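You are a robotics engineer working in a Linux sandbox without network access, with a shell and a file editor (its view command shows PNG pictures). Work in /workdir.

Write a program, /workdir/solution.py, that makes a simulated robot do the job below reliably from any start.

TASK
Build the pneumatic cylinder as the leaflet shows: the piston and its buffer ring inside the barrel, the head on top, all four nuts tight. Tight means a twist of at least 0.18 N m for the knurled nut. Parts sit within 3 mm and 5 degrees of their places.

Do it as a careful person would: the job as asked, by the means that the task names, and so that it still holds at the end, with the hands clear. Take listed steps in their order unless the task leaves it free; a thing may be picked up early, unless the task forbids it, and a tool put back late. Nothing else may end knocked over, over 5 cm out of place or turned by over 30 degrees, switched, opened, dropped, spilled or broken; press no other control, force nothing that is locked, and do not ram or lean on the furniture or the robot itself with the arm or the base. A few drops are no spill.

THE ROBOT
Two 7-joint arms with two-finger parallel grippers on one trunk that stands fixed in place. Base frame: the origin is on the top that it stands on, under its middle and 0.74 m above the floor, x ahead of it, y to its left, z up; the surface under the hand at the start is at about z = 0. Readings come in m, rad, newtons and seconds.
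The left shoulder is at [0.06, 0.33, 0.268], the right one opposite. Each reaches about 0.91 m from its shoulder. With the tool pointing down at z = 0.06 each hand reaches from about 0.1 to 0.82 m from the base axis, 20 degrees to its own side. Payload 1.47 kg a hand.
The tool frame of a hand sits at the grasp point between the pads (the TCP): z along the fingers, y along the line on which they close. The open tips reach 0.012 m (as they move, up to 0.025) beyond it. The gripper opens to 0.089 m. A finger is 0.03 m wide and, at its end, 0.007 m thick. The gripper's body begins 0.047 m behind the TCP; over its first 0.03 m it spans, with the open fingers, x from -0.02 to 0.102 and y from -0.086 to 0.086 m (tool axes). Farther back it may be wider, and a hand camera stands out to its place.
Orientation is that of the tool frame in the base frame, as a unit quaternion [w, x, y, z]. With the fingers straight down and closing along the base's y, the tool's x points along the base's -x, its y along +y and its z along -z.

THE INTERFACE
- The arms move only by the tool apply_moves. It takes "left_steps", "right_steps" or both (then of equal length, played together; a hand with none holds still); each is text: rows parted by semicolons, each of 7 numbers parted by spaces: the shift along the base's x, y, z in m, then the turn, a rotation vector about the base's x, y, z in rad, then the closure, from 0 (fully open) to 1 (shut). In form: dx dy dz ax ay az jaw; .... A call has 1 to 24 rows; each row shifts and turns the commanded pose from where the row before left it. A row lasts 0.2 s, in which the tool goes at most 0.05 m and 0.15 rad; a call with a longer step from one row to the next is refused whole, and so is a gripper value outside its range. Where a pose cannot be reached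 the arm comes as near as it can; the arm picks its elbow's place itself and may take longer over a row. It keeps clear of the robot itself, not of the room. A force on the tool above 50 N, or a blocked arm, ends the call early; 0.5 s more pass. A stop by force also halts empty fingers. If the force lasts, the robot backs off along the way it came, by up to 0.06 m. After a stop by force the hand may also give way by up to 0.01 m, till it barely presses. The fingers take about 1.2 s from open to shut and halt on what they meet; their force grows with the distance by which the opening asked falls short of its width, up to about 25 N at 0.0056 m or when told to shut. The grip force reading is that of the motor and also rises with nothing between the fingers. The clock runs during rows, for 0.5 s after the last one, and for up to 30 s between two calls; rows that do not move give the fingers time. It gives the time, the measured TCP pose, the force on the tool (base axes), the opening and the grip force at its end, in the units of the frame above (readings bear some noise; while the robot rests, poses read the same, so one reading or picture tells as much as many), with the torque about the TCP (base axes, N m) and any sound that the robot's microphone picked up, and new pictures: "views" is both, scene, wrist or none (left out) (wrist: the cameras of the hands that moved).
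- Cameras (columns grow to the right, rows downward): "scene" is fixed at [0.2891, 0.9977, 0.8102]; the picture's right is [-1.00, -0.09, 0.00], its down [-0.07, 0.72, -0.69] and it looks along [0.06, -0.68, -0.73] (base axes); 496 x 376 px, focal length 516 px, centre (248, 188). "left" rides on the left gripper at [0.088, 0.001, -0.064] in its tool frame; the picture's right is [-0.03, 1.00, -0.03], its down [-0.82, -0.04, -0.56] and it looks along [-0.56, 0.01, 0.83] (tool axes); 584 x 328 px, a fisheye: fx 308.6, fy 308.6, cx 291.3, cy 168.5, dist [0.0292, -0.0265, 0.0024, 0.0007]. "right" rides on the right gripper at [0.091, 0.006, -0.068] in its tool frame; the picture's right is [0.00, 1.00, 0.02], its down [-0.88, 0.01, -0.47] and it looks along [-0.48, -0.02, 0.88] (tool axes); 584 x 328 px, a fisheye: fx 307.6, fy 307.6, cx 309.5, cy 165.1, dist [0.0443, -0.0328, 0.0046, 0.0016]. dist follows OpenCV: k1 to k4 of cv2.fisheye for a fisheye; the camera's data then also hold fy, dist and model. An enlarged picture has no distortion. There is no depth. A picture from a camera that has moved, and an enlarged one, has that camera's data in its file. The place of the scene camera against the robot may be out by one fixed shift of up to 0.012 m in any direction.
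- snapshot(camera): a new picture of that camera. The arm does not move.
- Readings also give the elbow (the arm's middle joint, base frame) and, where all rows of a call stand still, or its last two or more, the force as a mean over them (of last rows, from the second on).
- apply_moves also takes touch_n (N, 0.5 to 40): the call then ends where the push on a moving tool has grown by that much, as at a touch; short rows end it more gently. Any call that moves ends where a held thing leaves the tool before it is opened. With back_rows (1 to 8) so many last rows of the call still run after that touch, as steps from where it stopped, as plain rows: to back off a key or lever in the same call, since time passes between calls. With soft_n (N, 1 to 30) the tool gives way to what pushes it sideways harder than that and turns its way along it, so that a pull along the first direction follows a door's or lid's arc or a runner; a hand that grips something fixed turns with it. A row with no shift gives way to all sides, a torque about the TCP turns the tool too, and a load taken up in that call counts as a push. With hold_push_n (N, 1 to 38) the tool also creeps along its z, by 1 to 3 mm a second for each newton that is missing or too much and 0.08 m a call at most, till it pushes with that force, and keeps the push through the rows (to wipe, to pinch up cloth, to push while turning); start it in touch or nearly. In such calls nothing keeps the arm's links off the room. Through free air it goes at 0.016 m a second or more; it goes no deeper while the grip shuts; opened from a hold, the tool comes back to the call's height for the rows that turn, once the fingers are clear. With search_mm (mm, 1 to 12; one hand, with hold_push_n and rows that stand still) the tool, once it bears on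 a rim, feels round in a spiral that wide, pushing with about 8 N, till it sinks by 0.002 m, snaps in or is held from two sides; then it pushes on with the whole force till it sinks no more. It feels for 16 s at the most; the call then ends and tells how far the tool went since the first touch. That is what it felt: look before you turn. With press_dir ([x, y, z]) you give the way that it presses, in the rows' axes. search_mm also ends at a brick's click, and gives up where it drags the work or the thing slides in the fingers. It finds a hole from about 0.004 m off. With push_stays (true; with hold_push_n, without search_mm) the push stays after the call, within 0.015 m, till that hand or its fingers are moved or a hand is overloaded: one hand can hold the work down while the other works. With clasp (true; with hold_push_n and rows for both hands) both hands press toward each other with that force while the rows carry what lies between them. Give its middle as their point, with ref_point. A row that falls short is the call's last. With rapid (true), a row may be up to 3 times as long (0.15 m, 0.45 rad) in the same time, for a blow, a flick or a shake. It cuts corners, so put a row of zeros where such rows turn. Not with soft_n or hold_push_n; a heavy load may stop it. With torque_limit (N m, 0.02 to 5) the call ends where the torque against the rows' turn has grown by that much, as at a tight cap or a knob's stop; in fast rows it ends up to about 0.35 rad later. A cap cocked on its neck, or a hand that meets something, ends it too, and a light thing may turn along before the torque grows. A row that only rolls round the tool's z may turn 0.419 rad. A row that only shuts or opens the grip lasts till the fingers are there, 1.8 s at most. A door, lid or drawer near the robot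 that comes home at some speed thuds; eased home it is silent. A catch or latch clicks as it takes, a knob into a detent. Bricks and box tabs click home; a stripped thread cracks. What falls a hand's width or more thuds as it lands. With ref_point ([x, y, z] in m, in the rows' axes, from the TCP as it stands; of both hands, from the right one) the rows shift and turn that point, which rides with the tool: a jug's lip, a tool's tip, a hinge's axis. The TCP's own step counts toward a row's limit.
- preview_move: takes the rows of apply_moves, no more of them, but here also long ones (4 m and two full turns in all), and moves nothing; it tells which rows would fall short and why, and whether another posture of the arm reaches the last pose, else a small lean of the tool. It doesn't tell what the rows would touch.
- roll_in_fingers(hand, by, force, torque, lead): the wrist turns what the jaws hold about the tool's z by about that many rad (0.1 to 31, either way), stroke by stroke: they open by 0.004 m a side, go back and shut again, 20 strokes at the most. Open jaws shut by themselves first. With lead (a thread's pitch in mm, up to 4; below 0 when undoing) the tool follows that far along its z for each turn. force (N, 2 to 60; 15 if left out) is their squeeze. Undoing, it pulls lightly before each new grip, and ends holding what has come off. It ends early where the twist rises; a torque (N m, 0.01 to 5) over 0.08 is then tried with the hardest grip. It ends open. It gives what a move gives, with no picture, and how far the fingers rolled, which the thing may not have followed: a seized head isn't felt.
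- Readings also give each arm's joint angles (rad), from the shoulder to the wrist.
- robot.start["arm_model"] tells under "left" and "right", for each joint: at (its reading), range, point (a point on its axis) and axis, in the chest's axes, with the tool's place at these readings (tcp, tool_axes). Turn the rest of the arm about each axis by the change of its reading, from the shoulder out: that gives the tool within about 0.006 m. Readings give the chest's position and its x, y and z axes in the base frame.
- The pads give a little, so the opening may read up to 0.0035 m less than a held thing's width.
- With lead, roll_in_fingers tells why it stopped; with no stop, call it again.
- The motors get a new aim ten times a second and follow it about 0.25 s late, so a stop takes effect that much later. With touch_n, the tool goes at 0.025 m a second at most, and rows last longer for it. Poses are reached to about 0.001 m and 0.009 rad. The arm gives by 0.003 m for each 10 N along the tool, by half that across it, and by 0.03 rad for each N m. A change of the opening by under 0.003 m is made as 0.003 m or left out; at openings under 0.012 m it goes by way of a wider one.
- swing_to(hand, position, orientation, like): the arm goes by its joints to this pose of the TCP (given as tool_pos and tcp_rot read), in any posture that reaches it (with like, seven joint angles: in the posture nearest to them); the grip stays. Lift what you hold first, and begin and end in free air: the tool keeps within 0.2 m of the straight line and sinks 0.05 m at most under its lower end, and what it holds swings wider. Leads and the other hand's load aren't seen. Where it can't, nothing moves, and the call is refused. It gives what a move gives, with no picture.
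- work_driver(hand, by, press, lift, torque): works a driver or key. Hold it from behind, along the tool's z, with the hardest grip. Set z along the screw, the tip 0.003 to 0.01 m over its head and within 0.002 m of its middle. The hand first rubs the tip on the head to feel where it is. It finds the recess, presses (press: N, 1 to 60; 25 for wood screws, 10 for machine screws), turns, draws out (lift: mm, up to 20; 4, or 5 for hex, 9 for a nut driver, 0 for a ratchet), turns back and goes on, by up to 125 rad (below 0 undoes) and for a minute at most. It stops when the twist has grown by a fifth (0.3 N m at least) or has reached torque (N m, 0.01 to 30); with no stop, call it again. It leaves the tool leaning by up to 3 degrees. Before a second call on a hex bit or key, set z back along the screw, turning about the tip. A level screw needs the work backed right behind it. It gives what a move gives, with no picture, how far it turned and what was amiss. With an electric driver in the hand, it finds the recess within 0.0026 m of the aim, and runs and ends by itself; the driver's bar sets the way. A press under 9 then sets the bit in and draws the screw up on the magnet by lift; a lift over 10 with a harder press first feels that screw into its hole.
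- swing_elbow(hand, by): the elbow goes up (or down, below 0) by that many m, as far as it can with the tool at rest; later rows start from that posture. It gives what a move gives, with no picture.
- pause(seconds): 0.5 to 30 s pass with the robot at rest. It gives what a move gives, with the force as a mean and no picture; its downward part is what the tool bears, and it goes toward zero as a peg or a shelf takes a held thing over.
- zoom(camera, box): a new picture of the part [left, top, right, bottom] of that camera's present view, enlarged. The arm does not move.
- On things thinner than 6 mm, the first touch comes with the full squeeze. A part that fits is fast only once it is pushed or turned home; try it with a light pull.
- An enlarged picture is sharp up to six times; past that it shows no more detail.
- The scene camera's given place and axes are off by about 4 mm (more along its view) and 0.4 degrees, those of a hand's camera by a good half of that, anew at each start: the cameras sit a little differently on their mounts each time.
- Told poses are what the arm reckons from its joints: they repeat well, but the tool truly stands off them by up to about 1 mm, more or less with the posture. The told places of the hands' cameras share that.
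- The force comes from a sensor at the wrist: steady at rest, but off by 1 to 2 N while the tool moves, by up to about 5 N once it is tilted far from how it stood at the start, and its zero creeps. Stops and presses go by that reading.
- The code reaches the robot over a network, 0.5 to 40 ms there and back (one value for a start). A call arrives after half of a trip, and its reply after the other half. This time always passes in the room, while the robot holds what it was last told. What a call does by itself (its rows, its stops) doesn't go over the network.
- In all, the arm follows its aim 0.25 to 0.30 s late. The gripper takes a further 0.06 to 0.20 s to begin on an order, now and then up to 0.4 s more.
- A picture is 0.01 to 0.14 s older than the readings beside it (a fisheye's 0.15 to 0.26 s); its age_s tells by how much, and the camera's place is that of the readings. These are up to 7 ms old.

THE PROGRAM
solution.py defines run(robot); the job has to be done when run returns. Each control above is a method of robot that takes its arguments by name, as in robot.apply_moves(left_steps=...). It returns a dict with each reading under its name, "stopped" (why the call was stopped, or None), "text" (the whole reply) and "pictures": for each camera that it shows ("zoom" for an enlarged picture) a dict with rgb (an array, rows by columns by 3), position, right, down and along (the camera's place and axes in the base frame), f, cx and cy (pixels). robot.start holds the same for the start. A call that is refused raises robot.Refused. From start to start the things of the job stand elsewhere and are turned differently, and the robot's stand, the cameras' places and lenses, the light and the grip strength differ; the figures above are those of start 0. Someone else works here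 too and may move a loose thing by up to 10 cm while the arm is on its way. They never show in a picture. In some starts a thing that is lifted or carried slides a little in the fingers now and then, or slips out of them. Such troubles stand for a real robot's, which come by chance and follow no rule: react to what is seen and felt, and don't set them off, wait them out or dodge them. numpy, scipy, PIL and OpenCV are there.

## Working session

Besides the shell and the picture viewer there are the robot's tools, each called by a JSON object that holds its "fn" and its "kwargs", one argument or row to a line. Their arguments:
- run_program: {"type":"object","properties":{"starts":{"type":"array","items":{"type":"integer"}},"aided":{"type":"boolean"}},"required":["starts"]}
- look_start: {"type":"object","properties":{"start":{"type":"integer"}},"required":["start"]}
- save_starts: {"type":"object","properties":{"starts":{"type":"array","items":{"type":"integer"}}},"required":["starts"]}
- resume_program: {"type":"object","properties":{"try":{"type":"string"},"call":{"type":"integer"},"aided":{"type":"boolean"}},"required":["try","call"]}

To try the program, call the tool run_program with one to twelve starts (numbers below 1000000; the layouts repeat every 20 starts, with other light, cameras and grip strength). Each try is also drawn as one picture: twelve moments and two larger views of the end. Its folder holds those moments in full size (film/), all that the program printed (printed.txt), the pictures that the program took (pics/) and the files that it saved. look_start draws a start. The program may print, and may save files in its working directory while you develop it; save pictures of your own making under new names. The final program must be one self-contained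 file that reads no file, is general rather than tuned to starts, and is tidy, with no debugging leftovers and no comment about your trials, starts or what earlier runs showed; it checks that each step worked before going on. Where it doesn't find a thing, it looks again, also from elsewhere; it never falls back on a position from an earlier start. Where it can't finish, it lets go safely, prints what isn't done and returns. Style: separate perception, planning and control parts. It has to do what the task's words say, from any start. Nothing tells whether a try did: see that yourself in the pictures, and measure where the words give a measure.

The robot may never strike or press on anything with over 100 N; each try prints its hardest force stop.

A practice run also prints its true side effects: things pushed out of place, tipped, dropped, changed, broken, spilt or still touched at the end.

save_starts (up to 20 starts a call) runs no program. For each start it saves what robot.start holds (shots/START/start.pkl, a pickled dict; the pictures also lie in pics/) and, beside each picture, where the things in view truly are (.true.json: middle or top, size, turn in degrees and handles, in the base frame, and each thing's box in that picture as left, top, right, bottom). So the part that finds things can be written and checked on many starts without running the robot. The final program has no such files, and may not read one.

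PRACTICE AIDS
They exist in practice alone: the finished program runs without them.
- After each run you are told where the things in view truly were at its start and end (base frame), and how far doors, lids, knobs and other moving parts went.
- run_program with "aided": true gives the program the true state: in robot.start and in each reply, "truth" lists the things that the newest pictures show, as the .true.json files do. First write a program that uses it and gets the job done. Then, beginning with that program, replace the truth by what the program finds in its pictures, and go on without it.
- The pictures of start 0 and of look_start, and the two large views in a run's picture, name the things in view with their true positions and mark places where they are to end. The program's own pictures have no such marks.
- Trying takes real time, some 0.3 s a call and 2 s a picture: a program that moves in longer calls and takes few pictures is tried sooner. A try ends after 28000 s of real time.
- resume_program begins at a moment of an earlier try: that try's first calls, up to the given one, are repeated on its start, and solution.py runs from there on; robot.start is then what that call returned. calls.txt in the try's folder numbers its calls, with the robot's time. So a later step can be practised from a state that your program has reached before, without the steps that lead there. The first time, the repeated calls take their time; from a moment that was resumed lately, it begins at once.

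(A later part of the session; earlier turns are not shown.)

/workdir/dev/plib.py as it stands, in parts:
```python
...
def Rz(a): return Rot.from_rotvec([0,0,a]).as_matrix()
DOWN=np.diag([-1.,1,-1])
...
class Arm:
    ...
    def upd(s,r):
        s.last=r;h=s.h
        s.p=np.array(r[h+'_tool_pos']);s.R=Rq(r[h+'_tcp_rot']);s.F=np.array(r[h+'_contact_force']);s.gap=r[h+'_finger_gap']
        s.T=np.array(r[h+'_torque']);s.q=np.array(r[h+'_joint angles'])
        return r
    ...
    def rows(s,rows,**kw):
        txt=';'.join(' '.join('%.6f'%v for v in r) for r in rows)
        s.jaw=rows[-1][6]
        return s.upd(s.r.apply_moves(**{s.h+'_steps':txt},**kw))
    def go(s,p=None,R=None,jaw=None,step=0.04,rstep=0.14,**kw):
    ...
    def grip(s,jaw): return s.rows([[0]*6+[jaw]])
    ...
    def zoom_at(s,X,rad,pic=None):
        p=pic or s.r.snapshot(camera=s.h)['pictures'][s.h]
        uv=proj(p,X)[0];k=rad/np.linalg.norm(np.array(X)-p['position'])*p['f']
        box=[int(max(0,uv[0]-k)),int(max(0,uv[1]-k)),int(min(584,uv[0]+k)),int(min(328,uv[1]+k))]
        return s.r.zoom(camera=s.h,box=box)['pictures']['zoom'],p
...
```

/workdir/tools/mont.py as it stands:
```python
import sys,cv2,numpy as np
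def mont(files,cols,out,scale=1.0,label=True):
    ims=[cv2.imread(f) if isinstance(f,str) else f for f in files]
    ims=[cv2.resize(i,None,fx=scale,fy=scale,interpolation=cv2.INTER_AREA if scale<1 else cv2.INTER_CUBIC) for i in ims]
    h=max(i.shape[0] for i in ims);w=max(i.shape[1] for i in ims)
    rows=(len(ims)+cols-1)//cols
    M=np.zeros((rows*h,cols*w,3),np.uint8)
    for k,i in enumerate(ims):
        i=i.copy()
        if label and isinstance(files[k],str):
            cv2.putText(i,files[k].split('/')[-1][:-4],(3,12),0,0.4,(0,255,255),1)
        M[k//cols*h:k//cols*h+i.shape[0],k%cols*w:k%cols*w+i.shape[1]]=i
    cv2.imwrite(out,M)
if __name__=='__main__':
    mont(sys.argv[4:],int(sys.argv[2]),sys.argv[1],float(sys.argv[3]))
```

```bash
cd /workdir; d=$(ls -d runs/* | tail -1); head -22 $d/printed.txt | cut -c1-330
```

```text
first 168.3 [0.3685 0.5383 0.145 ] yaw 1.745 j7 -1.988 F [0.2 0.  0.3] T [-0.04  0.05  0.04] 0.0243   
stroke 7.5 174.3 [0.3687 0.5383 0.1439] yaw 1.745 j7 -1.974 F [-0.1  0.3  0.4] T [-0.07  0.04  0.03] 0.0243   
stroke 11.6 180.4 [0.3683 0.5381 0.1427] yaw 1.745 j7 -1.986 F [-0.6  0.3  0.2] T [0.   0.   0.03] 0.0243   [([0.409, 0.527, 0.053], 110.0), ([0.368, 0.539, 0.115], 10.0)]
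stroke 15.8 186.6 [0.3687 0.5389 0.142 ] yaw 1.746 j7 -1.97 F [-0.2  0.5  0.4] T [-0.06  0.02  0.  ] 0.0243   
stroke 19.9 192.6 [0.3684 0.5386 0.1412] yaw 1.739 j7 -1.988 F [-0.4 -0.5  0.5] T [-0.03  0.    0.02] 0.0243   
stroke 24.1 199.7 [0.3686 0.5384 0.1409] yaw 1.748 j7 -1.977 F [0.5 0.3 0.2] T [ 0.   -0.01  0.01] 0.0243   [([0.409, 0.526, 0.053], 110.0), ([0.368, 0.538, 0.113], 17.0)]
stroke 28.2 205.8 [0.3687 0.5384 0.1424] yaw 1.739 j7 -1.983 F [-0.5 -0.6  2.6] T [-0.04  0.11  0.03] 0.0243   
stroke 32.4 212.5 [0.3684 0.5384 0.141 ] yaw 1.745 j7 -1.986 F [-0.9 -0.4  2.4] T [-0.02  0.05 -0.01] 0.024   
stroke 36.5 218.5 [0.3684 0.5389 0.1397] yaw 1.742 j7 -1.977 F [-0.9  3.6  2.2] T [-0.08  0.04  0.03] 0.024   [([0.409, 0.526, 0.053], 109.0), ([0.368, 0.539, 0.111], 24.0)]
stroke 40.7 224.7 [0.3683 0.5381 0.1376] yaw 1.745 j7 -1.986 F [0.1 1.  0.2] T [-0.05  0.03 -0.02] 0.0237   
stroke 44.8 231.0 [0.3684 0.5384 0.137 ] yaw 1.745 j7 -1.979 F [0.7 0.5 0.3] T [-0.04  0.05  0.01] 0.024   
stroke 49.0 235.9 [0.3687 0.5388 0.1366] yaw -1.274 j7 1.199 F [0.3 0.7 0.5] T [-0.04  0.08 -0.01] 0.024 stopped in row 15 (left hand): the torque grew by   [([0.409, 0.526, 0.053], 109.0), ([0.368, 0.539, 0.11], -143.0)]
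open 236.9 [0.3689 0.5388 0.137 ] yaw -1.274 j7 1.197 F [ 0.7 -0.5  1.8] T [-0.12 -0.05 -0.01] 0.0304   
back 240.8 [0.3695 0.5385 0.1397] yaw 1.528 j7 3.061 F [0.  0.5 0.1] T [-0.07  0.01  0.01] 0.0304   [([0.409, 0.526, 0.053], 109.0), ([0.368, 0.539, 0.11], -142.0)]
push 242.1 [0.3686 0.5382 0.1366] yaw 1.528 j7 3.061 F [0.5 0.3 2.8] T [-0.04  0.03  0.  ] 0.024   
tight 243.7 [0.3685 0.5387 0.1365] yaw 1.148 j7 2.7 F [0.3 2.9 2.8] T [-0.01  0.07  0.03] 0.024   [([0.409, 0.526, 0.053], 109.0), ([0.368, 0.539, 0.11], -162.0)]
tight 245.3 [0.3685 0.5385 0.1365] yaw 0.773 j7 2.347 F [0.6 3.3 3.2] T [-0.01  0.04  0.06] 0.024   [([0.409, 0.526, 0.053], 109.0), ([0.368, 0.539, 0.11], 177.0)]
tight 246.8 [0.3688 0.5385 0.1365] yaw 0.389 j7 1.965 F [1.1 3.7 2.7] T [-0.1  -0.15  0.17] 0.0237   [([0.409, 0.525, 0.053], 108.0), ([0.369, 0.539, 0.11], 157.0)]
tight 248.4 [0.369  0.5386 0.1364] yaw 0.010 j7 1.593 F [0.4 3.2 2.9] T [-0.01  0.03  0.07] 0.0237   [([0.409, 0.525, 0.053], 107.0), ([0.369, 0.539, 0.11], 136.0)]
tight 250.0 [0.369  0.5382 0.1364] yaw -0.374 j7 1.213 F [0.  0.4 3.5] T [-0.03 -0.04  0.08] 0.024   [([0.408, 0.522, 0.053], 104.0), ([0.369, 0.539, 0.11], 115.0)]
tight 251.6 [0.3689 0.5385 0.1363] yaw -0.756 j7 0.84 F [-0.2  0.9  3.4] T [-0.03  0.06  0.08] 0.024   [([0.403, 0.513, 0.052], 90.0), ([0.369, 0.539, 0.11], 94.0)]
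tight 253.2 [0.3689 0.5386 0.1363] yaw -1.132 j7 0.469 F [0.6 3.5 2.9] T [-0.01  0.07  0.07] 0.024   [([0.394, 0.504, 0.053], 73.0), ([0.369, 0.539, 0.11], 72.0)]
```

```bash
cd /workdir && grep -E "23[5-6]\.|240\." runs/009_start0/calls.txt; cat > dev/p5.py <<'E'
S=0.9456e-3
def run(robot):
    L=Arm(robot,'left');pics={}
    L.last['stopped']=None
    opened=1-0.030/0.089
    def tr():
        r=robot.snapshot(camera='left');return [(t['centre'],t['yaw']) for t in r['truth'] if t['centre'][2]>0.1 and 'nut' in t['name'] or 'base' in t['name']]
    def sh(t,x=''): print(t,L.last['t'],L.p,'yaw %.3f'%Rot.from_matrix(L.R@DOWN).as_rotvec()[2],'F',L.F,'T',L.T,L.gap,(L.last['stopped'] or '')[:50],[l for l in L.last['text'].split('\n') if not l.startswith(('left','right','chest','t:','stopped'))],x)
    L.rows([[0,0,0.1410-L.p[2],0,0,0,opened]]+[[0,0,0,0,0,.3,opened]]*4+[[0]*6+[1]]);sh('back',tr())
    L.rows([[0,0,-.003,0,0,0,1]]*2+[[0]*6+[1]]*3);sh('push')
    for i in range(13):
        L.rows([[0,0,0,0,0,-.19,1]]*2+[[0]*6+[1]]*3);sh('tight',tr())
    L.rows([[0,0,.004,0,0,0,1]]);sh('unpush')
    L.grip(opened);sh('open',tr())
    L.go(L.p+[0,0,.08])
E
cat dev/plib.py dev/p5.py > solution.py
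```

```text
173 235.9 s apply_moves
174 235.9 s snapshot
175 236.9 s apply_moves
176 240.8 s apply_moves
177 240.8 s snapshot
```

{"fn": "resume_program", "kwargs": {
  "try": "009_start0",
  "call": 175,
  "aided": true
}}

```text
start 0: the program ran to its end; ended at 264 s after 33 calls; force stops 0; side effects: none; picture: runs/010_start0/film.png
truly, at the start (base frame, m): cylinder base middle [0.409, 0.527, 0.052], turned 110.0 degrees; cylinder barrel middle [0.58, 0.563, 0.033], turned -157.0 degrees; piston middle [0.32, 0.137, 0.049], turned -151.0 degrees; buffer ring middle [0.331, 0.249, 0.006], turned 23.0 degrees; cylinder head middle [0.498, 0.405, 0.015], turned -58.0 degrees; knurled nut middle [0.32, 0.334, 0.012], turned -43.0 degrees; knurled nut middle [0.262, 0.362, 0.012], turned 73.0 degrees; knurled nut middle [0.167, 0.083, 0.012], turned -68.0 degrees; knurled nut middle [0.125, -0.062, 0.012], turned -69.0 degrees; cylinder leaflet middle [0.562, 0.077, 0.137], turned -136.0 degrees
truly, at the end (base frame, m): cylinder base middle [0.34, 0.508, 0.053], turned -4.0 degrees; cylinder barrel middle [0.34, 0.516, 0.054], turned 89.0 degrees; piston middle [0.341, 0.517, 0.076], turned 94.0 degrees; cylinder head middle [0.341, 0.517, 0.098], turned 176.0 degrees; knurled nut middle [0.368, 0.54, 0.109], turned -29.0 degrees; knurled nut middle [0.262, 0.362, 0.012], turned 73.0 degrees; knurled nut middle [0.167, 0.083, 0.012], turned -68.0 degrees; knurled nut middle [0.125, -0.062, 0.012], turned -69.0 degrees
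.02  0.03 -0.01] 0.024  [] [([0.409, 0.526, 0.053], 109.0), ([0.368, 0.539, 0.11], -142.0)]
push 241.0 [0.3682 0.5391 0.1407] yaw -0.072 F [-5.4 -4.1 13.5] T [-0.18  0.11 -0.03] 0.024  [] 
tight 242.6 [0.369  0.5397 0.1404] yaw -0.448 F [-5.2 -2.  12.9] T [-0.1   0.17  0.04] 0.024  [] [([0.409, 0.526, 0.052], 109.0), ([0.369, 0.54, 0.11], -162.0)]
tight 244.2 [0.3691 0.5397 0.1401] yaw -0.830 F [-2.2 -1.   9.5] T [-0.13  0.12  0.05] 0.0237  [] [([0.409, 0.526, 0.052], 109.0), ([0.369, 0.54, 0.11], 177.0)]
tight 245.8 [0.3691 0.5398 0.1399] yaw -1.210 F [-2.4 -0.9  9.5] T [-0.14  0.12  0.06] 0.0237  [] [([0.409, 0.526, 0.052], 109.0), ([0.369, 0.54, 0.11], 156.0)]
tight 247.3 [0.3692 0.5396 0.1397] yaw -1.588 F [-2.  -1.3  9.1] T [-0.09  0.06  0.08] 0.024  [] [([0.409, 0.526, 0.052], 109.0), ([0.369, 0.54, 0.11], 135.0)]
tight 248.9 [0.3696 0.5399 0.1394] yaw -1.969 F [-1.7  0.   8.5] T [-0.08  0.02  0.08] 0.024  [] [([0.41, 0.526, 0.052], 108.0), ([0.369, 0.54, 0.11], 115.0)]
tight 250.5 [0.3696 0.5405 0.1388] yaw -2.349 F [0.7 2.1 5.6] T [0.05 0.09 0.07] 0.024  [] [([0.408, 0.523, 0.052], 102.0), ([0.369, 0.541, 0.109], 95.0)]
tight 252.1 [0.3693 0.5405 0.1386] yaw -2.731 F [-0.7  0.7  6.8] T [-0.04  0.04  0.09] 0.0243  [] [([0.402, 0.513, 0.052], 86.0), ([0.369, 0.541, 0.109], 75.0)]
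tight 253.7 [0.369  0.54   0.1384] yaw -3.108 F [-2.9  0.   7.9] T [-0.08  0.07  0.09] 0.0243  [] [([0.392, 0.504, 0.052], 70.0), ([0.369, 0.54, 0.109], 55.0)]
tight 255.3 [0.3701 0.5398 0.1376] yaw 2.794 F [1.8 0.3 4.8] T [-0.08  0.04  0.08] 0.024  [] [([0.392, 0.504, 0.053], 70.0), ([0.369, 0.54, 0.109], 54.0)]
tight 256.8 [0.3689 0.5397 0.1376] yaw 2.416 F [-0.1  1.4  5.2] T [-0.15 -0.01  0.15] 0.0237  [] [([0.378, 0.499, 0.052], 51.0), ([0.368, 0.54, 0.109], 33.0)]
tight 258.4 [0.3692 0.5394 0.1376] yaw 2.033 F [0.3 1.5 5.6] T [-0.11  0.1   0.21] 0.0237  [] [([0.364, 0.498, 0.052], 31.0), ([0.368, 0.54, 0.109], 12.0)]
tight 260.0 [0.3693 0.5397 0.1375] yaw 1.654 F [0.6 1.  5.7] T [0.01 0.07 0.09] 0.024  [] [([0.353, 0.501, 0.052], 15.0), ([0.369, 0.541, 0.109], -8.0)]
tight 261.6 [0.369  0.5402 0.1373] yaw 1.270 F [-0.3  1.4  5.9] T [-0.01  0.09  0.1 ] 0.024  [] [([0.341, 0.509, 0.052], -3.0), ([0.369, 0.542, 0.109], -29.0)]
unpush 262.4 [0.368  0.5393 0.1374] yaw 1.267 F [ 1.3  1.4 -0.1] T [0.02 0.   0.  ] 0.024  [] 
open 263.3 [0.368  0.539  0.1384] yaw 1.267 F [0.3 0.3 0.2] T [-0.05  0.05  0.01] 0.0301  [] [([0.34, 0.508, 0.053], -4.0), ([0.368, 0.54, 0.109], -29.0)]
```

```bash
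cd /workdir; d=$(ls -d runs/* | tail -1); head -4 $d/printed.txt | cut -c1-330
```

```text
back 239.4 [0.3681 0.539  0.1408] yaw -0.070 F [ 0.2 -0.6  0.6] T [-0.02  0.03 -0.01] 0.024  [] [([0.409, 0.526, 0.053], 109.0), ([0.368, 0.539, 0.11], -142.0)]
push 241.0 [0.3682 0.5391 0.1407] yaw -0.072 F [-5.4 -4.1 13.5] T [-0.18  0.11 -0.03] 0.024  [] 
tight 242.6 [0.369  0.5397 0.1404] yaw -0.448 F [-5.2 -2.  12.9] T [-0.1   0.17  0.04] 0.024  [] [([0.409, 0.526, 0.052], 109.0), ([0.369, 0.54, 0.11], -162.0)]
tight 244.2 [0.3691 0.5397 0.1401] yaw -0.830 F [-2.2 -1.   9.5] T [-0.13  0.12  0.05] 0.0237  [] [([0.409, 0.526, 0.052], 109.0), ([0.369, 0.54, 0.11], 177.0)]
```

```bash
cd /workdir && cat > dev/p5.py <<'E'
S=0.9456e-3
def run(robot):
    L=Arm(robot,'left');pics={}
    L.last['stopped']=None
    opened=1-0.030/0.089
    def tr():
        r=robot.snapshot(camera='left');return [(t['centre'][2],t['yaw']) for t in r['truth'] if t['centre'][2]>0.1 and 'nut' in t['name'] or 'base' in t['name']]
    def sh(t,x=''): print(t,L.last['t'],L.p,'yaw %.3f'%Rot.from_matrix(L.R@DOWN).as_rotvec()[2],'F',L.F,'T',L.T[2],(L.last['stopped'] or '')[:60],[l for l in L.last['text'].split('\n') if not l.startswith(('left','right','chest','t:','stopped'))],x)
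    def regrip(a):
        L.grip(opened)
        L.rows([[0,0,0.1420-L.p[2],0,0,0,opened]]+[[0,0,0,0,0,a/8,opened]]*8+[[0]*6+[1]])
    regrip(1.2);sh('back',tr())
    for lim,push in [(0.1,0),(0.14,0),(0.18,0),(0.18,15),(0.22,15),(0.26,15),(0.3,15),(0.3,25),(0.36,25),(0.45,25)]:
        kw={}
        q0=L.q[6]
        if push:
            kw=dict(hold_push_n=push,push_stays=True)
            L.rows([[0]*6+[1]]*3,**kw)
        L.rows([[0,0,0,0,0,-.08,1]]*12,torque_limit=lim,**kw);sh('lim %g %g'%(lim,push),tr())
        if push: L.rows([[0,0,push*.0003,0,0,0,1]]);print('   off',L.p,L.F)
        regrip(q0-L.q[6]);print('   re',L.p,L.F,L.T)
    L.grip(opened);sh('open',tr())
    L.go(L.p+[0,0,.08])
E
cat dev/plib.py dev/p5.py > solution.py
```

```text
(no output)
```

{"fn": "resume_program", "kwargs": {
  "try": "009_start0",
  "call": 175,
  "aided": true
}}

```text
start 0: the program ran to its end; ended at 336 s after 60 calls; force stops 0; side effects: none; picture: runs/011_start0/film.png
truly, at the start (base frame, m): cylinder base middle [0.409, 0.527, 0.052], turned 110.0 degrees; cylinder barrel middle [0.58, 0.563, 0.033], turned -157.0 degrees; piston middle [0.32, 0.137, 0.049], turned -151.0 degrees; buffer ring middle [0.331, 0.249, 0.006], turned 23.0 degrees; cylinder head middle [0.498, 0.405, 0.015], turned -58.0 degrees; knurled nut middle [0.32, 0.334, 0.012], turned -43.0 degrees; knurled nut middle [0.262, 0.362, 0.012], turned 73.0 degrees; knurled nut middle [0.167, 0.083, 0.012], turned -68.0 degrees; knurled nut middle [0.125, -0.062, 0.012], turned -69.0 degrees; cylinder leaflet middle [0.562, 0.077, 0.137], turned -136.0 degrees
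truly, at the end (base frame, m): cylinder base middle [0.416, 0.515, 0.053], turned 68.0 degrees; cylinder barrel middle [0.408, 0.518, 0.054], turned 161.0 degrees; piston middle [0.408, 0.519, 0.076], turned 165.0 degrees; buffer ring middle [0.408, 0.518, 0.049], turned -17.0 degrees; cylinder head middle [0.407, 0.519, 0.098], turned -112.0 degrees; knurled nut middle [0.393, 0.552, 0.109], turned 35.0 degrees; knurled nut middle [0.262, 0.362, 0.012], turned 73.0 degrees; knurled nut middle [0.167, 0.083, 0.012], turned -68.0 degrees; knurled nut middle [0.125, -0.062, 0.012], turned -69.0 degrees
.3689 0.5385 0.1417] [0.1 0.9 0.1] [-0.05  0.04  0.01]
lim 0.14 0 250.2 [0.3687 0.5386 0.1416] yaw -0.237 F [0.2 0.  0.4] T -0.04 stopped in row 3 (left hand): the torque grew by the amount  [] [(0.053, 109.0), (0.11, 161.0)]
   re [0.3691 0.5383 0.1424] [0.  0.3 0.2] [-0.02  0.04  0.01]
lim 0.18 0 258.5 [0.3692 0.5384 0.1423] yaw -1.054 F [2.1 0.8 0.1] T 0.08  [] [(0.053, 91.0), (0.11, 107.0)]
   re [0.3686 0.5384 0.1426] [-0.8 -0.7  2.7] [-0.01  0.04  0.05]
lim 0.18 15 268.1 [0.3699 0.5391 0.1357] yaw -0.758 F [-0.8 -0.5  1.3] T -0.01 stopped in row 9 (left hand): the torque grew by the amount  [] [(0.053, 90.0), (0.11, 95.0)]
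   off [0.37   0.5402 0.1402] [ 0.3 -0.3 -0.7]
   re [0.3708 0.5402 0.1425] [-0.6  2.6  0.7] [0.02 0.01 0.03]
lim 0.22 15 278.4 [0.3714 0.5398 0.1384] yaw -0.456 F [-1.9 -0.4  0.4] T -0.01 stopped in row 6 (left hand): the torque grew by the amount  [] [(0.052, 89.0), (0.109, 84.0)]
   off [0.3727 0.5393 0.1408] [ 0.7 -0.1 -4.7]
   re [0.3724 0.5403 0.1436] [-0.4  0.  -0.2] [ 0.02  0.04 -0.01]
lim 0.26 15 289.3 [0.3734 0.5411 0.1357] yaw -0.874 F [-1.1 -0.3  0.1] T -0.01 stopped in row 10 (left hand): the torque grew by the amount [] [(0.053, 81.0), (0.109, 60.0)]
   off [0.3743 0.5412 0.1403] [ 0.1  0.1 -0.6]
   re [0.3736 0.5419 0.1427] [-0.4  2.9  0.5] [-0.01  0.01  0.02]
lim 0.3 15 301.4 [0.3753 0.5424 0.1335] yaw -1.111 F [-1.6 -0.9 10.6] T 0.15  [] [(0.052, 77.0), (0.109, 46.0)]
   off [0.3752 0.5423 0.1335] [0.6 2.2 3.5]
   re [0.3739 0.5418 0.1421] [-1.3  2.5  0.9] [0.   0.02 0.01]
lim 0.3 25 309.3 [0.3787 0.5423 0.1378] yaw -0.399 F [-2.5  0.1  2.1] T -0.02 stopped in row 4 (left hand): the torque grew by the amount  [] [(0.053, 83.0), (0.109, 52.0)]
   off [0.3793 0.5414 0.1418] [ 0.4  0.  -6.8]
   re [0.3794 0.5427 0.1446] [-1.6  0.6  0.1] [-0.05  0.05 -0.01]
lim 0.36 25 318.8 [0.3842 0.5447 0.1377] yaw -0.553 F [-2.1 -0.4  1.7] T 0.02 stopped in row 6 (left hand): the torque grew by the amount  [] [(0.053, 76.0), (0.109, 45.0)]
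   off [0.3842 0.5441 0.142 ] [ 0.3 -0.5 -0.9]
   re [0.3854 0.5453 0.1424] [0.4 2.8 0.6] [-0.01  0.03  0.02]
lim 0.45 25 328.4 [0.3901 0.5467 0.1373] yaw -0.734 F [-2.3  0.3  1.3] T 0.0 stopped in row 9 (left hand): the torque grew by the amount  [] [(0.053, 70.0), (0.109, 36.0)]
   off [0.3908 0.5459 0.1411] [-0.1 -0.5 -6.9]
   re [0.3912 0.5466 0.1463] [ 0.5 -1.   3.3] [-0.09  0.05  0.01]
open 335.4 [0.3909 0.5476 0.1448] yaw -0.110 F [-0.6  2.1  0.6] T 0.01  [] [(0.053, 68.0), (0.109, 35.0)]
```

```bash
cd /workdir; d=$(ls -d runs/* | tail -1); head -14 $d/printed.txt | cut -c1-330
```

```text
back 241.0 [0.3689 0.5388 0.1422] yaw -0.074 F [-0.1 -0.6  0.6] T 0.01  [] [(0.053, 109.0), (0.11, -141.0)]
lim 0.1 0 244.5 [0.3688 0.5387 0.1421] yaw -0.947 F [0.4 0.  0.4] T -0.04 stopped in row 12 (left hand): the torque grew by the amount [] [(0.053, 109.0), (0.11, 169.0)]
   re [0.3689 0.5385 0.1417] [0.1 0.9 0.1] [-0.05  0.04  0.01]
lim 0.14 0 250.2 [0.3687 0.5386 0.1416] yaw -0.237 F [0.2 0.  0.4] T -0.04 stopped in row 3 (left hand): the torque grew by the amount  [] [(0.053, 109.0), (0.11, 161.0)]
   re [0.3691 0.5383 0.1424] [0.  0.3 0.2] [-0.02  0.04  0.01]
lim 0.18 0 258.5 [0.3692 0.5384 0.1423] yaw -1.054 F [2.1 0.8 0.1] T 0.08  [] [(0.053, 91.0), (0.11, 107.0)]
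   re [0.3686 0.5384 0.1426] [-0.8 -0.7  2.7] [-0.01  0.04  0.05]
lim 0.18 15 268.1 [0.3699 0.5391 0.1357] yaw -0.758 F [-0.8 -0.5  1.3] T -0.01 stopped in row 9 (left hand): the torque grew by the amount  [] [(0.053, 90.0), (0.11, 95.0)]
   off [0.37   0.5402 0.1402] [ 0.3 -0.3 -0.7]
   re [0.3708 0.5402 0.1425] [-0.6  2.6  0.7] [0.02 0.01 0.03]
lim 0.22 15 278.4 [0.3714 0.5398 0.1384] yaw -0.456 F [-1.9 -0.4  0.4] T -0.01 stopped in row 6 (left hand): the torque grew by the amount  [] [(0.052, 89.0), (0.109, 84.0)]
   off [0.3727 0.5393 0.1408] [ 0.7 -0.1 -4.7]
   re [0.3724 0.5403 0.1436] [-0.4  0.  -0.2] [ 0.02  0.04 -0.01]
lim 0.26 15 289.3 [0.3734 0.5411 0.1357] yaw -0.874 F [-1.1 -0.3  0.1] T -0.01 stopped in row 10 (left hand): the torque grew by the amount [] [(0.053, 81.0), (0.109, 60.0)]
```

```bash
cd /workdir && cat >> dev/plib.py <<'E'
def tool(h,pitch=0.): return Rz(h)@np.diag([1.,-1,-1])@Rot.from_rotvec([0,pitch,0]).as_matrix()
def quat(R):
    q=Rot.from_matrix(R).as_quat();return [float(q[3]),*map(float,q[:3])]
def unwind(A,side):
    A.go([A.p[0],A.p[1],0.42])
    tw=A.q[6]*side;az=np.arctan2(A.p[1]-.33*side,A.p[0]-.06)
    h=np.arctan2(A.R[1,0],A.R[0,0]);h+=2*np.pi*np.round((tw+az-h)/2/np.pi)
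    n=int(np.ceil(abs(h)/.41));A.rows([[0,0,0,0,0,-h/n,0]]*n)
E
cat > dev/p6.py <<'E'
def run(robot):
    arms=[(Arm(robot,'left'),1),(Arm(robot,'right'),-1)];pics={}
    for A,s in arms: unwind(A,s)
    for k,(p,h,pitch) in enumerate([((0.42,0.17,0.42),0,0.5),((0.32,0.17,0.42),0,0.15),((0.42,0.50,0.42),0,0.45)]):
        for A,s in arms[::1 if arms[0][0].p[1]<-arms[1][0].p[1] else -1]:
            A.go([p[0],p[1]*s,p[2]],tool(h*s,pitch));print(A.h,A.q,A.last[A.h+'_elbow'],A.last['stopped'],'reach' in A.last['text'])
        r=robot.pause(seconds=0.5)
        for A,s in arms:
            A.upd(r)
            pic=robot.snapshot(camera=A.h)['pictures'][A.h];pics['%s%d'%(A.h,k)]=dict(pic,tp=A.p,tR=A.R,gap=A.gap)
            if k==2:
                for j in(1,-1):
                    pics['%sfinger%d'%(A.h,j)]=dict(A.zoom_at(A.p+A.R@[0.003,j*0.05,0.0],0.026,pic)[0],tp=A.p,tR=A.R,gap=A.gap)
    pics['truth']=robot.start['truth']
    pickle.dump(pics,open('pics.pkl','wb'))
E
cat dev/plib.py dev/p6.py > solution.py
```

```text
(no output)
```

{"fn": "run_program", "kwargs": {
  "starts": [1,6,7,9],
  "aided": true
}}

```text
start 1: the program ran to its end; ended at 21 s after 23 calls; force stops 0; side effects: none; picture: runs/012_start1/film.png
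truly, at the start (base frame, m): cylinder base middle [0.185, 0.092, 0.055], turned -54.0 degrees; cylinder barrel middle [0.478, 0.419, 0.034], turned -155.0 degrees; piston middle [0.265, -0.166, 0.051], turned 65.0 degrees; buffer ring middle [0.545, 0.225, 0.005], turned -96.0 degrees; cylinder head middle [0.361, 0.32, 0.014], turned 161.0 degrees; knurled nut middle [0.332, -0.095, 0.011], turned -128.0 degrees; knurled nut middle [0.287, 0.188, 0.011], turned -39.0 degrees; knurled nut middle [0.422, 0.272, 0.011], turned -21.0 degrees; knurled nut middle [0.305, -0.019, 0.011], turned -163.0 degrees; cylinder leaflet middle [0.569, 0.01, 0.129], turned -139.0 degrees
truly, at the end (base frame, m): cylinder base middle [0.185, 0.092, 0.055], turned -54.0 degrees; cylinder barrel middle [0.478, 0.419, 0.034], turned -155.0 degrees; piston middle [0.265, -0.166, 0.051], turned 65.0 degrees; buffer ring middle [0.545, 0.225, 0.005], turned -96.0 degrees; cylinder head middle [0.361, 0.32, 0.014], turned 161.0 degrees; knurled nut middle [0.332, -0.095, 0.011], turned -128.0 degrees; knurled nut middle [0.287, 0.188, 0.011], turned -39.0 degrees; knurled nut middle [0.422, 0.272, 0.011], turned -21.0 degrees; knurled nut middle [0.305, -0.019, 0.011], turned -163.0 degrees
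right [ 0.581 -0.609 -0.019  2.208 -0.302  1.126  0.632] [-0.0438, -0.3991, 0.538] None False
left [-0.344 -0.792  0.569  2.204  0.335  1.136  0.126] [-0.097, 0.2429, 0.5051] None False
right [ 0.625 -0.634  0.     2.079 -0.089  1.573  0.613] [-0.046, -0.4068, 0.5351] None False
left [-0.281 -0.792  0.487  2.065  0.328  1.642  0.152] [-0.102, 0.2582, 0.507] None False
right [ 0.553 -0.836 -0.681  2.128 -0.48   1.258 -0.016] [-0.084, -0.458, 0.495] None False
left [-0.365 -0.564 -0.145  2.149  0.15   1.157 -0.539] [-0.048, 0.2969, 0.544] None False

start 6: the program ran to its end; ended at 21 s after 23 calls; force stops 0; side effects: none; picture: runs/012_start6/film.png
truly, at the start (base frame, m): cylinder base middle [0.192, 0.199, 0.054], turned 135.0 degrees; cylinder barrel middle [0.287, 0.03, 0.032], turned -177.0 degrees; piston middle [0.17, 0.043, 0.05], turned 109.0 degrees; buffer ring middle [0.365, 0.35, 0.001], turned 66.0 degrees; cylinder head middle [0.417, 0.232, 0.011], turned 95.0 degrees; knurled nut middle [0.035, -0.08, 0.007], turned -30.0 degrees; knurled nut middle [0.198, -0.18, 0.007], turned 87.0 degrees; knurled nut middle [0.192, 0.095, 0.007], turned 100.0 degrees; knurled nut middle [0.093, -0.039, 0.007], turned 57.0 degrees; cylinder leaflet middle [0.491, -0.042, 0.134], turned -136.0 degrees
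truly, at the end (base frame, m): cylinder base middle [0.192, 0.199, 0.054], turned 135.0 degrees; cylinder barrel middle [0.287, 0.03, 0.032], turned -177.0 degrees; piston middle [0.17, 0.043, 0.05], turned 109.0 degrees; buffer ring middle [0.365, 0.35, 0.001], turned 66.0 degrees; cylinder head middle [0.417, 0.232, 0.011], turned 95.0 degrees; knurled nut middle [0.035, -0.08, 0.007], turned -30.0 degrees; knurled nut middle [0.198, -0.18, 0.007], turned 87.0 degrees; knurled nut middle [0.192, 0.095, 0.007], turned 100.0 degrees; knurled nut middle [0.093, -0.039, 0.007], turned 57.0 degrees
right [ 0.332 -0.623  0.152  2.215 -0.154  1.094  0.513] [-0.064, -0.3639, 0.536] None False
left [-0.557 -0.899  0.66   2.187  0.511  1.215 -0.019] [-0.0961, 0.195, 0.4828] None False
right [ 0.386 -0.651  0.141  2.086  0.014  1.562  0.504] [-0.069, -0.3741, 0.533] None False
left [-0.483 -0.874  0.557  2.054  0.44   1.7    0.024] [-0.1011, 0.2139, 0.49] None False
left [-0.613 -0.553  0.03   2.14   0.276  1.189 -0.644] [-0.0279, 0.2661, 0.545] None False
right [ 0.311 -0.716 -0.572  2.138 -0.283  1.19  -0.182] [-0.0821, -0.406, 0.5181] None False

start 7: the program ran to its end; ended at 21 s after 23 calls; force stops 0; side effects: none; picture: runs/012_start7/film.png
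truly, at the start (base frame, m): cylinder base middle [0.432, -0.165, 0.055], turned 88.0 degrees; cylinder barrel middle [0.112, 0.084, 0.034], turned 33.0 degrees; piston middle [0.342, -0.095, 0.052], turned 123.0 degrees; buffer ring middle [0.141, -0.205, 0.006], turned 151.0 degrees; cylinder head middle [0.21, -0.059, 0.014], turned 140.0 degrees; knurled nut middle [0.301, -0.39, 0.011], turned 168.0 degrees; knurled nut middle [0.279, -0.318, 0.011], turned -29.0 degrees; knurled nut middle [0.422, -0.368, 0.011], turned -79.0 degrees; knurled nut middle [0.356, -0.265, 0.011], turned -40.0 degrees; cylinder leaflet middle [0.599, -0.021, 0.122], turned -42.0 degrees
truly, at the end (base frame, m): cylinder base middle [0.432, -0.165, 0.055], turned 88.0 degrees; cylinder barrel middle [0.112, 0.084, 0.034], turned 33.0 degrees; piston middle [0.342, -0.095, 0.052], turned 123.0 degrees; buffer ring middle [0.141, -0.205, 0.006], turned 151.0 degrees; cylinder head middle [0.21, -0.059, 0.014], turned 140.0 degrees; knurled nut middle [0.301, -0.39, 0.011], turned 168.0 degrees; knurled nut middle [0.279, -0.318, 0.011], turned -29.0 degrees; knurled nut middle [0.422, -0.368, 0.011], turned -79.0 degrees; knurled nut middle [0.356, -0.265, 0.011], turned -40.0 degrees
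left [ 0.616 -0.611 -0.038  2.208 -0.323  1.131  0.651] [-0.0411, 0.4039, 0.538] None False
right [-0.429 -0.827  0.609  2.196  0.407  1.168  0.065] [-0.097, -0.2251, 0.4981] None False
left [ 0.656 -0.637 -0.017  2.08  -0.101  1.573  0.634] [-0.0439, 0.4112, 0.535] None False
right [-0.36  -0.826  0.522  2.063  0.367  1.658  0.11 ] [-0.103, -0.241, 0.4999] None False
left [ 0.579 -0.855 -0.689  2.128 -0.503  1.267  0.   ] [-0.084, 0.4648, 0.491] None False
right [-0.443 -0.555 -0.086  2.147  0.187  1.166 -0.567] [-0.041, -0.2869, 0.5451] None False

start 9: the program ran to its end; ended at 20 s after 23 calls; force stops 0; side effects: none; picture: runs/012_start9/film.png
truly, at the start (base frame, m): cylinder base middle [0.214, 0.039, 0.05], turned 84.0 degrees; cylinder barrel middle [0.275, -0.426, 0.028], turned -6.0 degrees; piston middle [0.188, -0.056, 0.046], turned -153.0 degrees; buffer ring middle [0.318, 0.036, -0.001], turned -157.0 degrees; cylinder head middle [0.271, 0.284, 0.008], turned 40.0 degrees; knurled nut middle [0.322, -0.147, 0.004], turned 167.0 degrees; knurled nut middle [0.228, -0.222, 0.004], turned 141.0 degrees; knurled nut middle [0.262, -0.173, 0.004], turned 4.0 degrees; knurled nut middle [0.289, -0.106, 0.004], turned -2.0 degrees; cylinder leaflet middle [0.513, 0.023, 0.115], turned -87.0 degrees
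truly, at the end (base frame, m): cylinder base middle [0.214, 0.039, 0.05], turned 84.0 degrees; cylinder barrel middle [0.275, -0.426, 0.028], turned -6.0 degrees; piston middle [0.188, -0.056, 0.046], turned -153.0 degrees; buffer ring middle [0.318, 0.036, -0.001], turned -157.0 degrees; cylinder head middle [0.271, 0.284, 0.008], turned 40.0 degrees; knurled nut middle [0.322, -0.147, 0.004], turned 167.0 degrees; knurled nut middle [0.228, -0.222, 0.004], turned 141.0 degrees; knurled nut middle [0.262, -0.173, 0.004], turned 4.0 degrees; knurled nut middle [0.289, -0.106, 0.004], turned -2.0 degrees
left [ 0.735 -0.614 -0.122  2.201 -0.386  1.152  0.703] [-0.0289, 0.419, 0.5371] None False
right [ 0.829 -0.621 -0.185  2.194 -0.438  1.18   0.749] [-0.0198, -0.431, 0.5358] None False
left [ 0.803 -0.646 -0.106  2.082 -0.164  1.581  0.7  ] [-0.0299, 0.4312, 0.533] None False
right [ 0.899 -0.646 -0.161  2.073 -0.204  1.597  0.744] [-0.0171, -0.4412, 0.5329] None False
right [ 0.784 -0.99  -0.738  2.105 -0.675  1.381  0.143] [-0.0739, -0.5129, 0.4611] None False
left [ 0.698 -0.927 -0.719  2.11  -0.602  1.335  0.08 ] [-0.0791, 0.4919, 0.4762] None False
```

```bash
cd /workdir; ls -ld --time-style=full-iso runs/* | tail -4; python3 - <<'E'
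import sys,glob,pickle,numpy as np
sys.path.insert(0,'tools')
from mont import mont
ims=[]
for d in sorted(glob.glob('runs/*'))[-3:-1]:
    P=pickle.load(open(d+'/pics.pkl','rb'))
    ims+=[P[h+str(k)]['rgb'][...,::-1] for h in('left','right') for k in range(3)]
mont(ims,3,'/tmp/m.png')
E
```

```text
drwxr-xr-x 4 agent agent 4096 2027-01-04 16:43:20.236043765 +0000 runs/012_start1
drwxr-xr-x 4 agent agent 4096 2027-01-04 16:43:19.304043726 +0000 runs/012_start6
drwxr-xr-x 4 agent agent 4096 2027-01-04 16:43:19.856043749 +0000 runs/012_start7
drwxr-xr-x 4 agent agent 4096 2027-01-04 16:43:18.312043684 +0000 runs/012_start9
```

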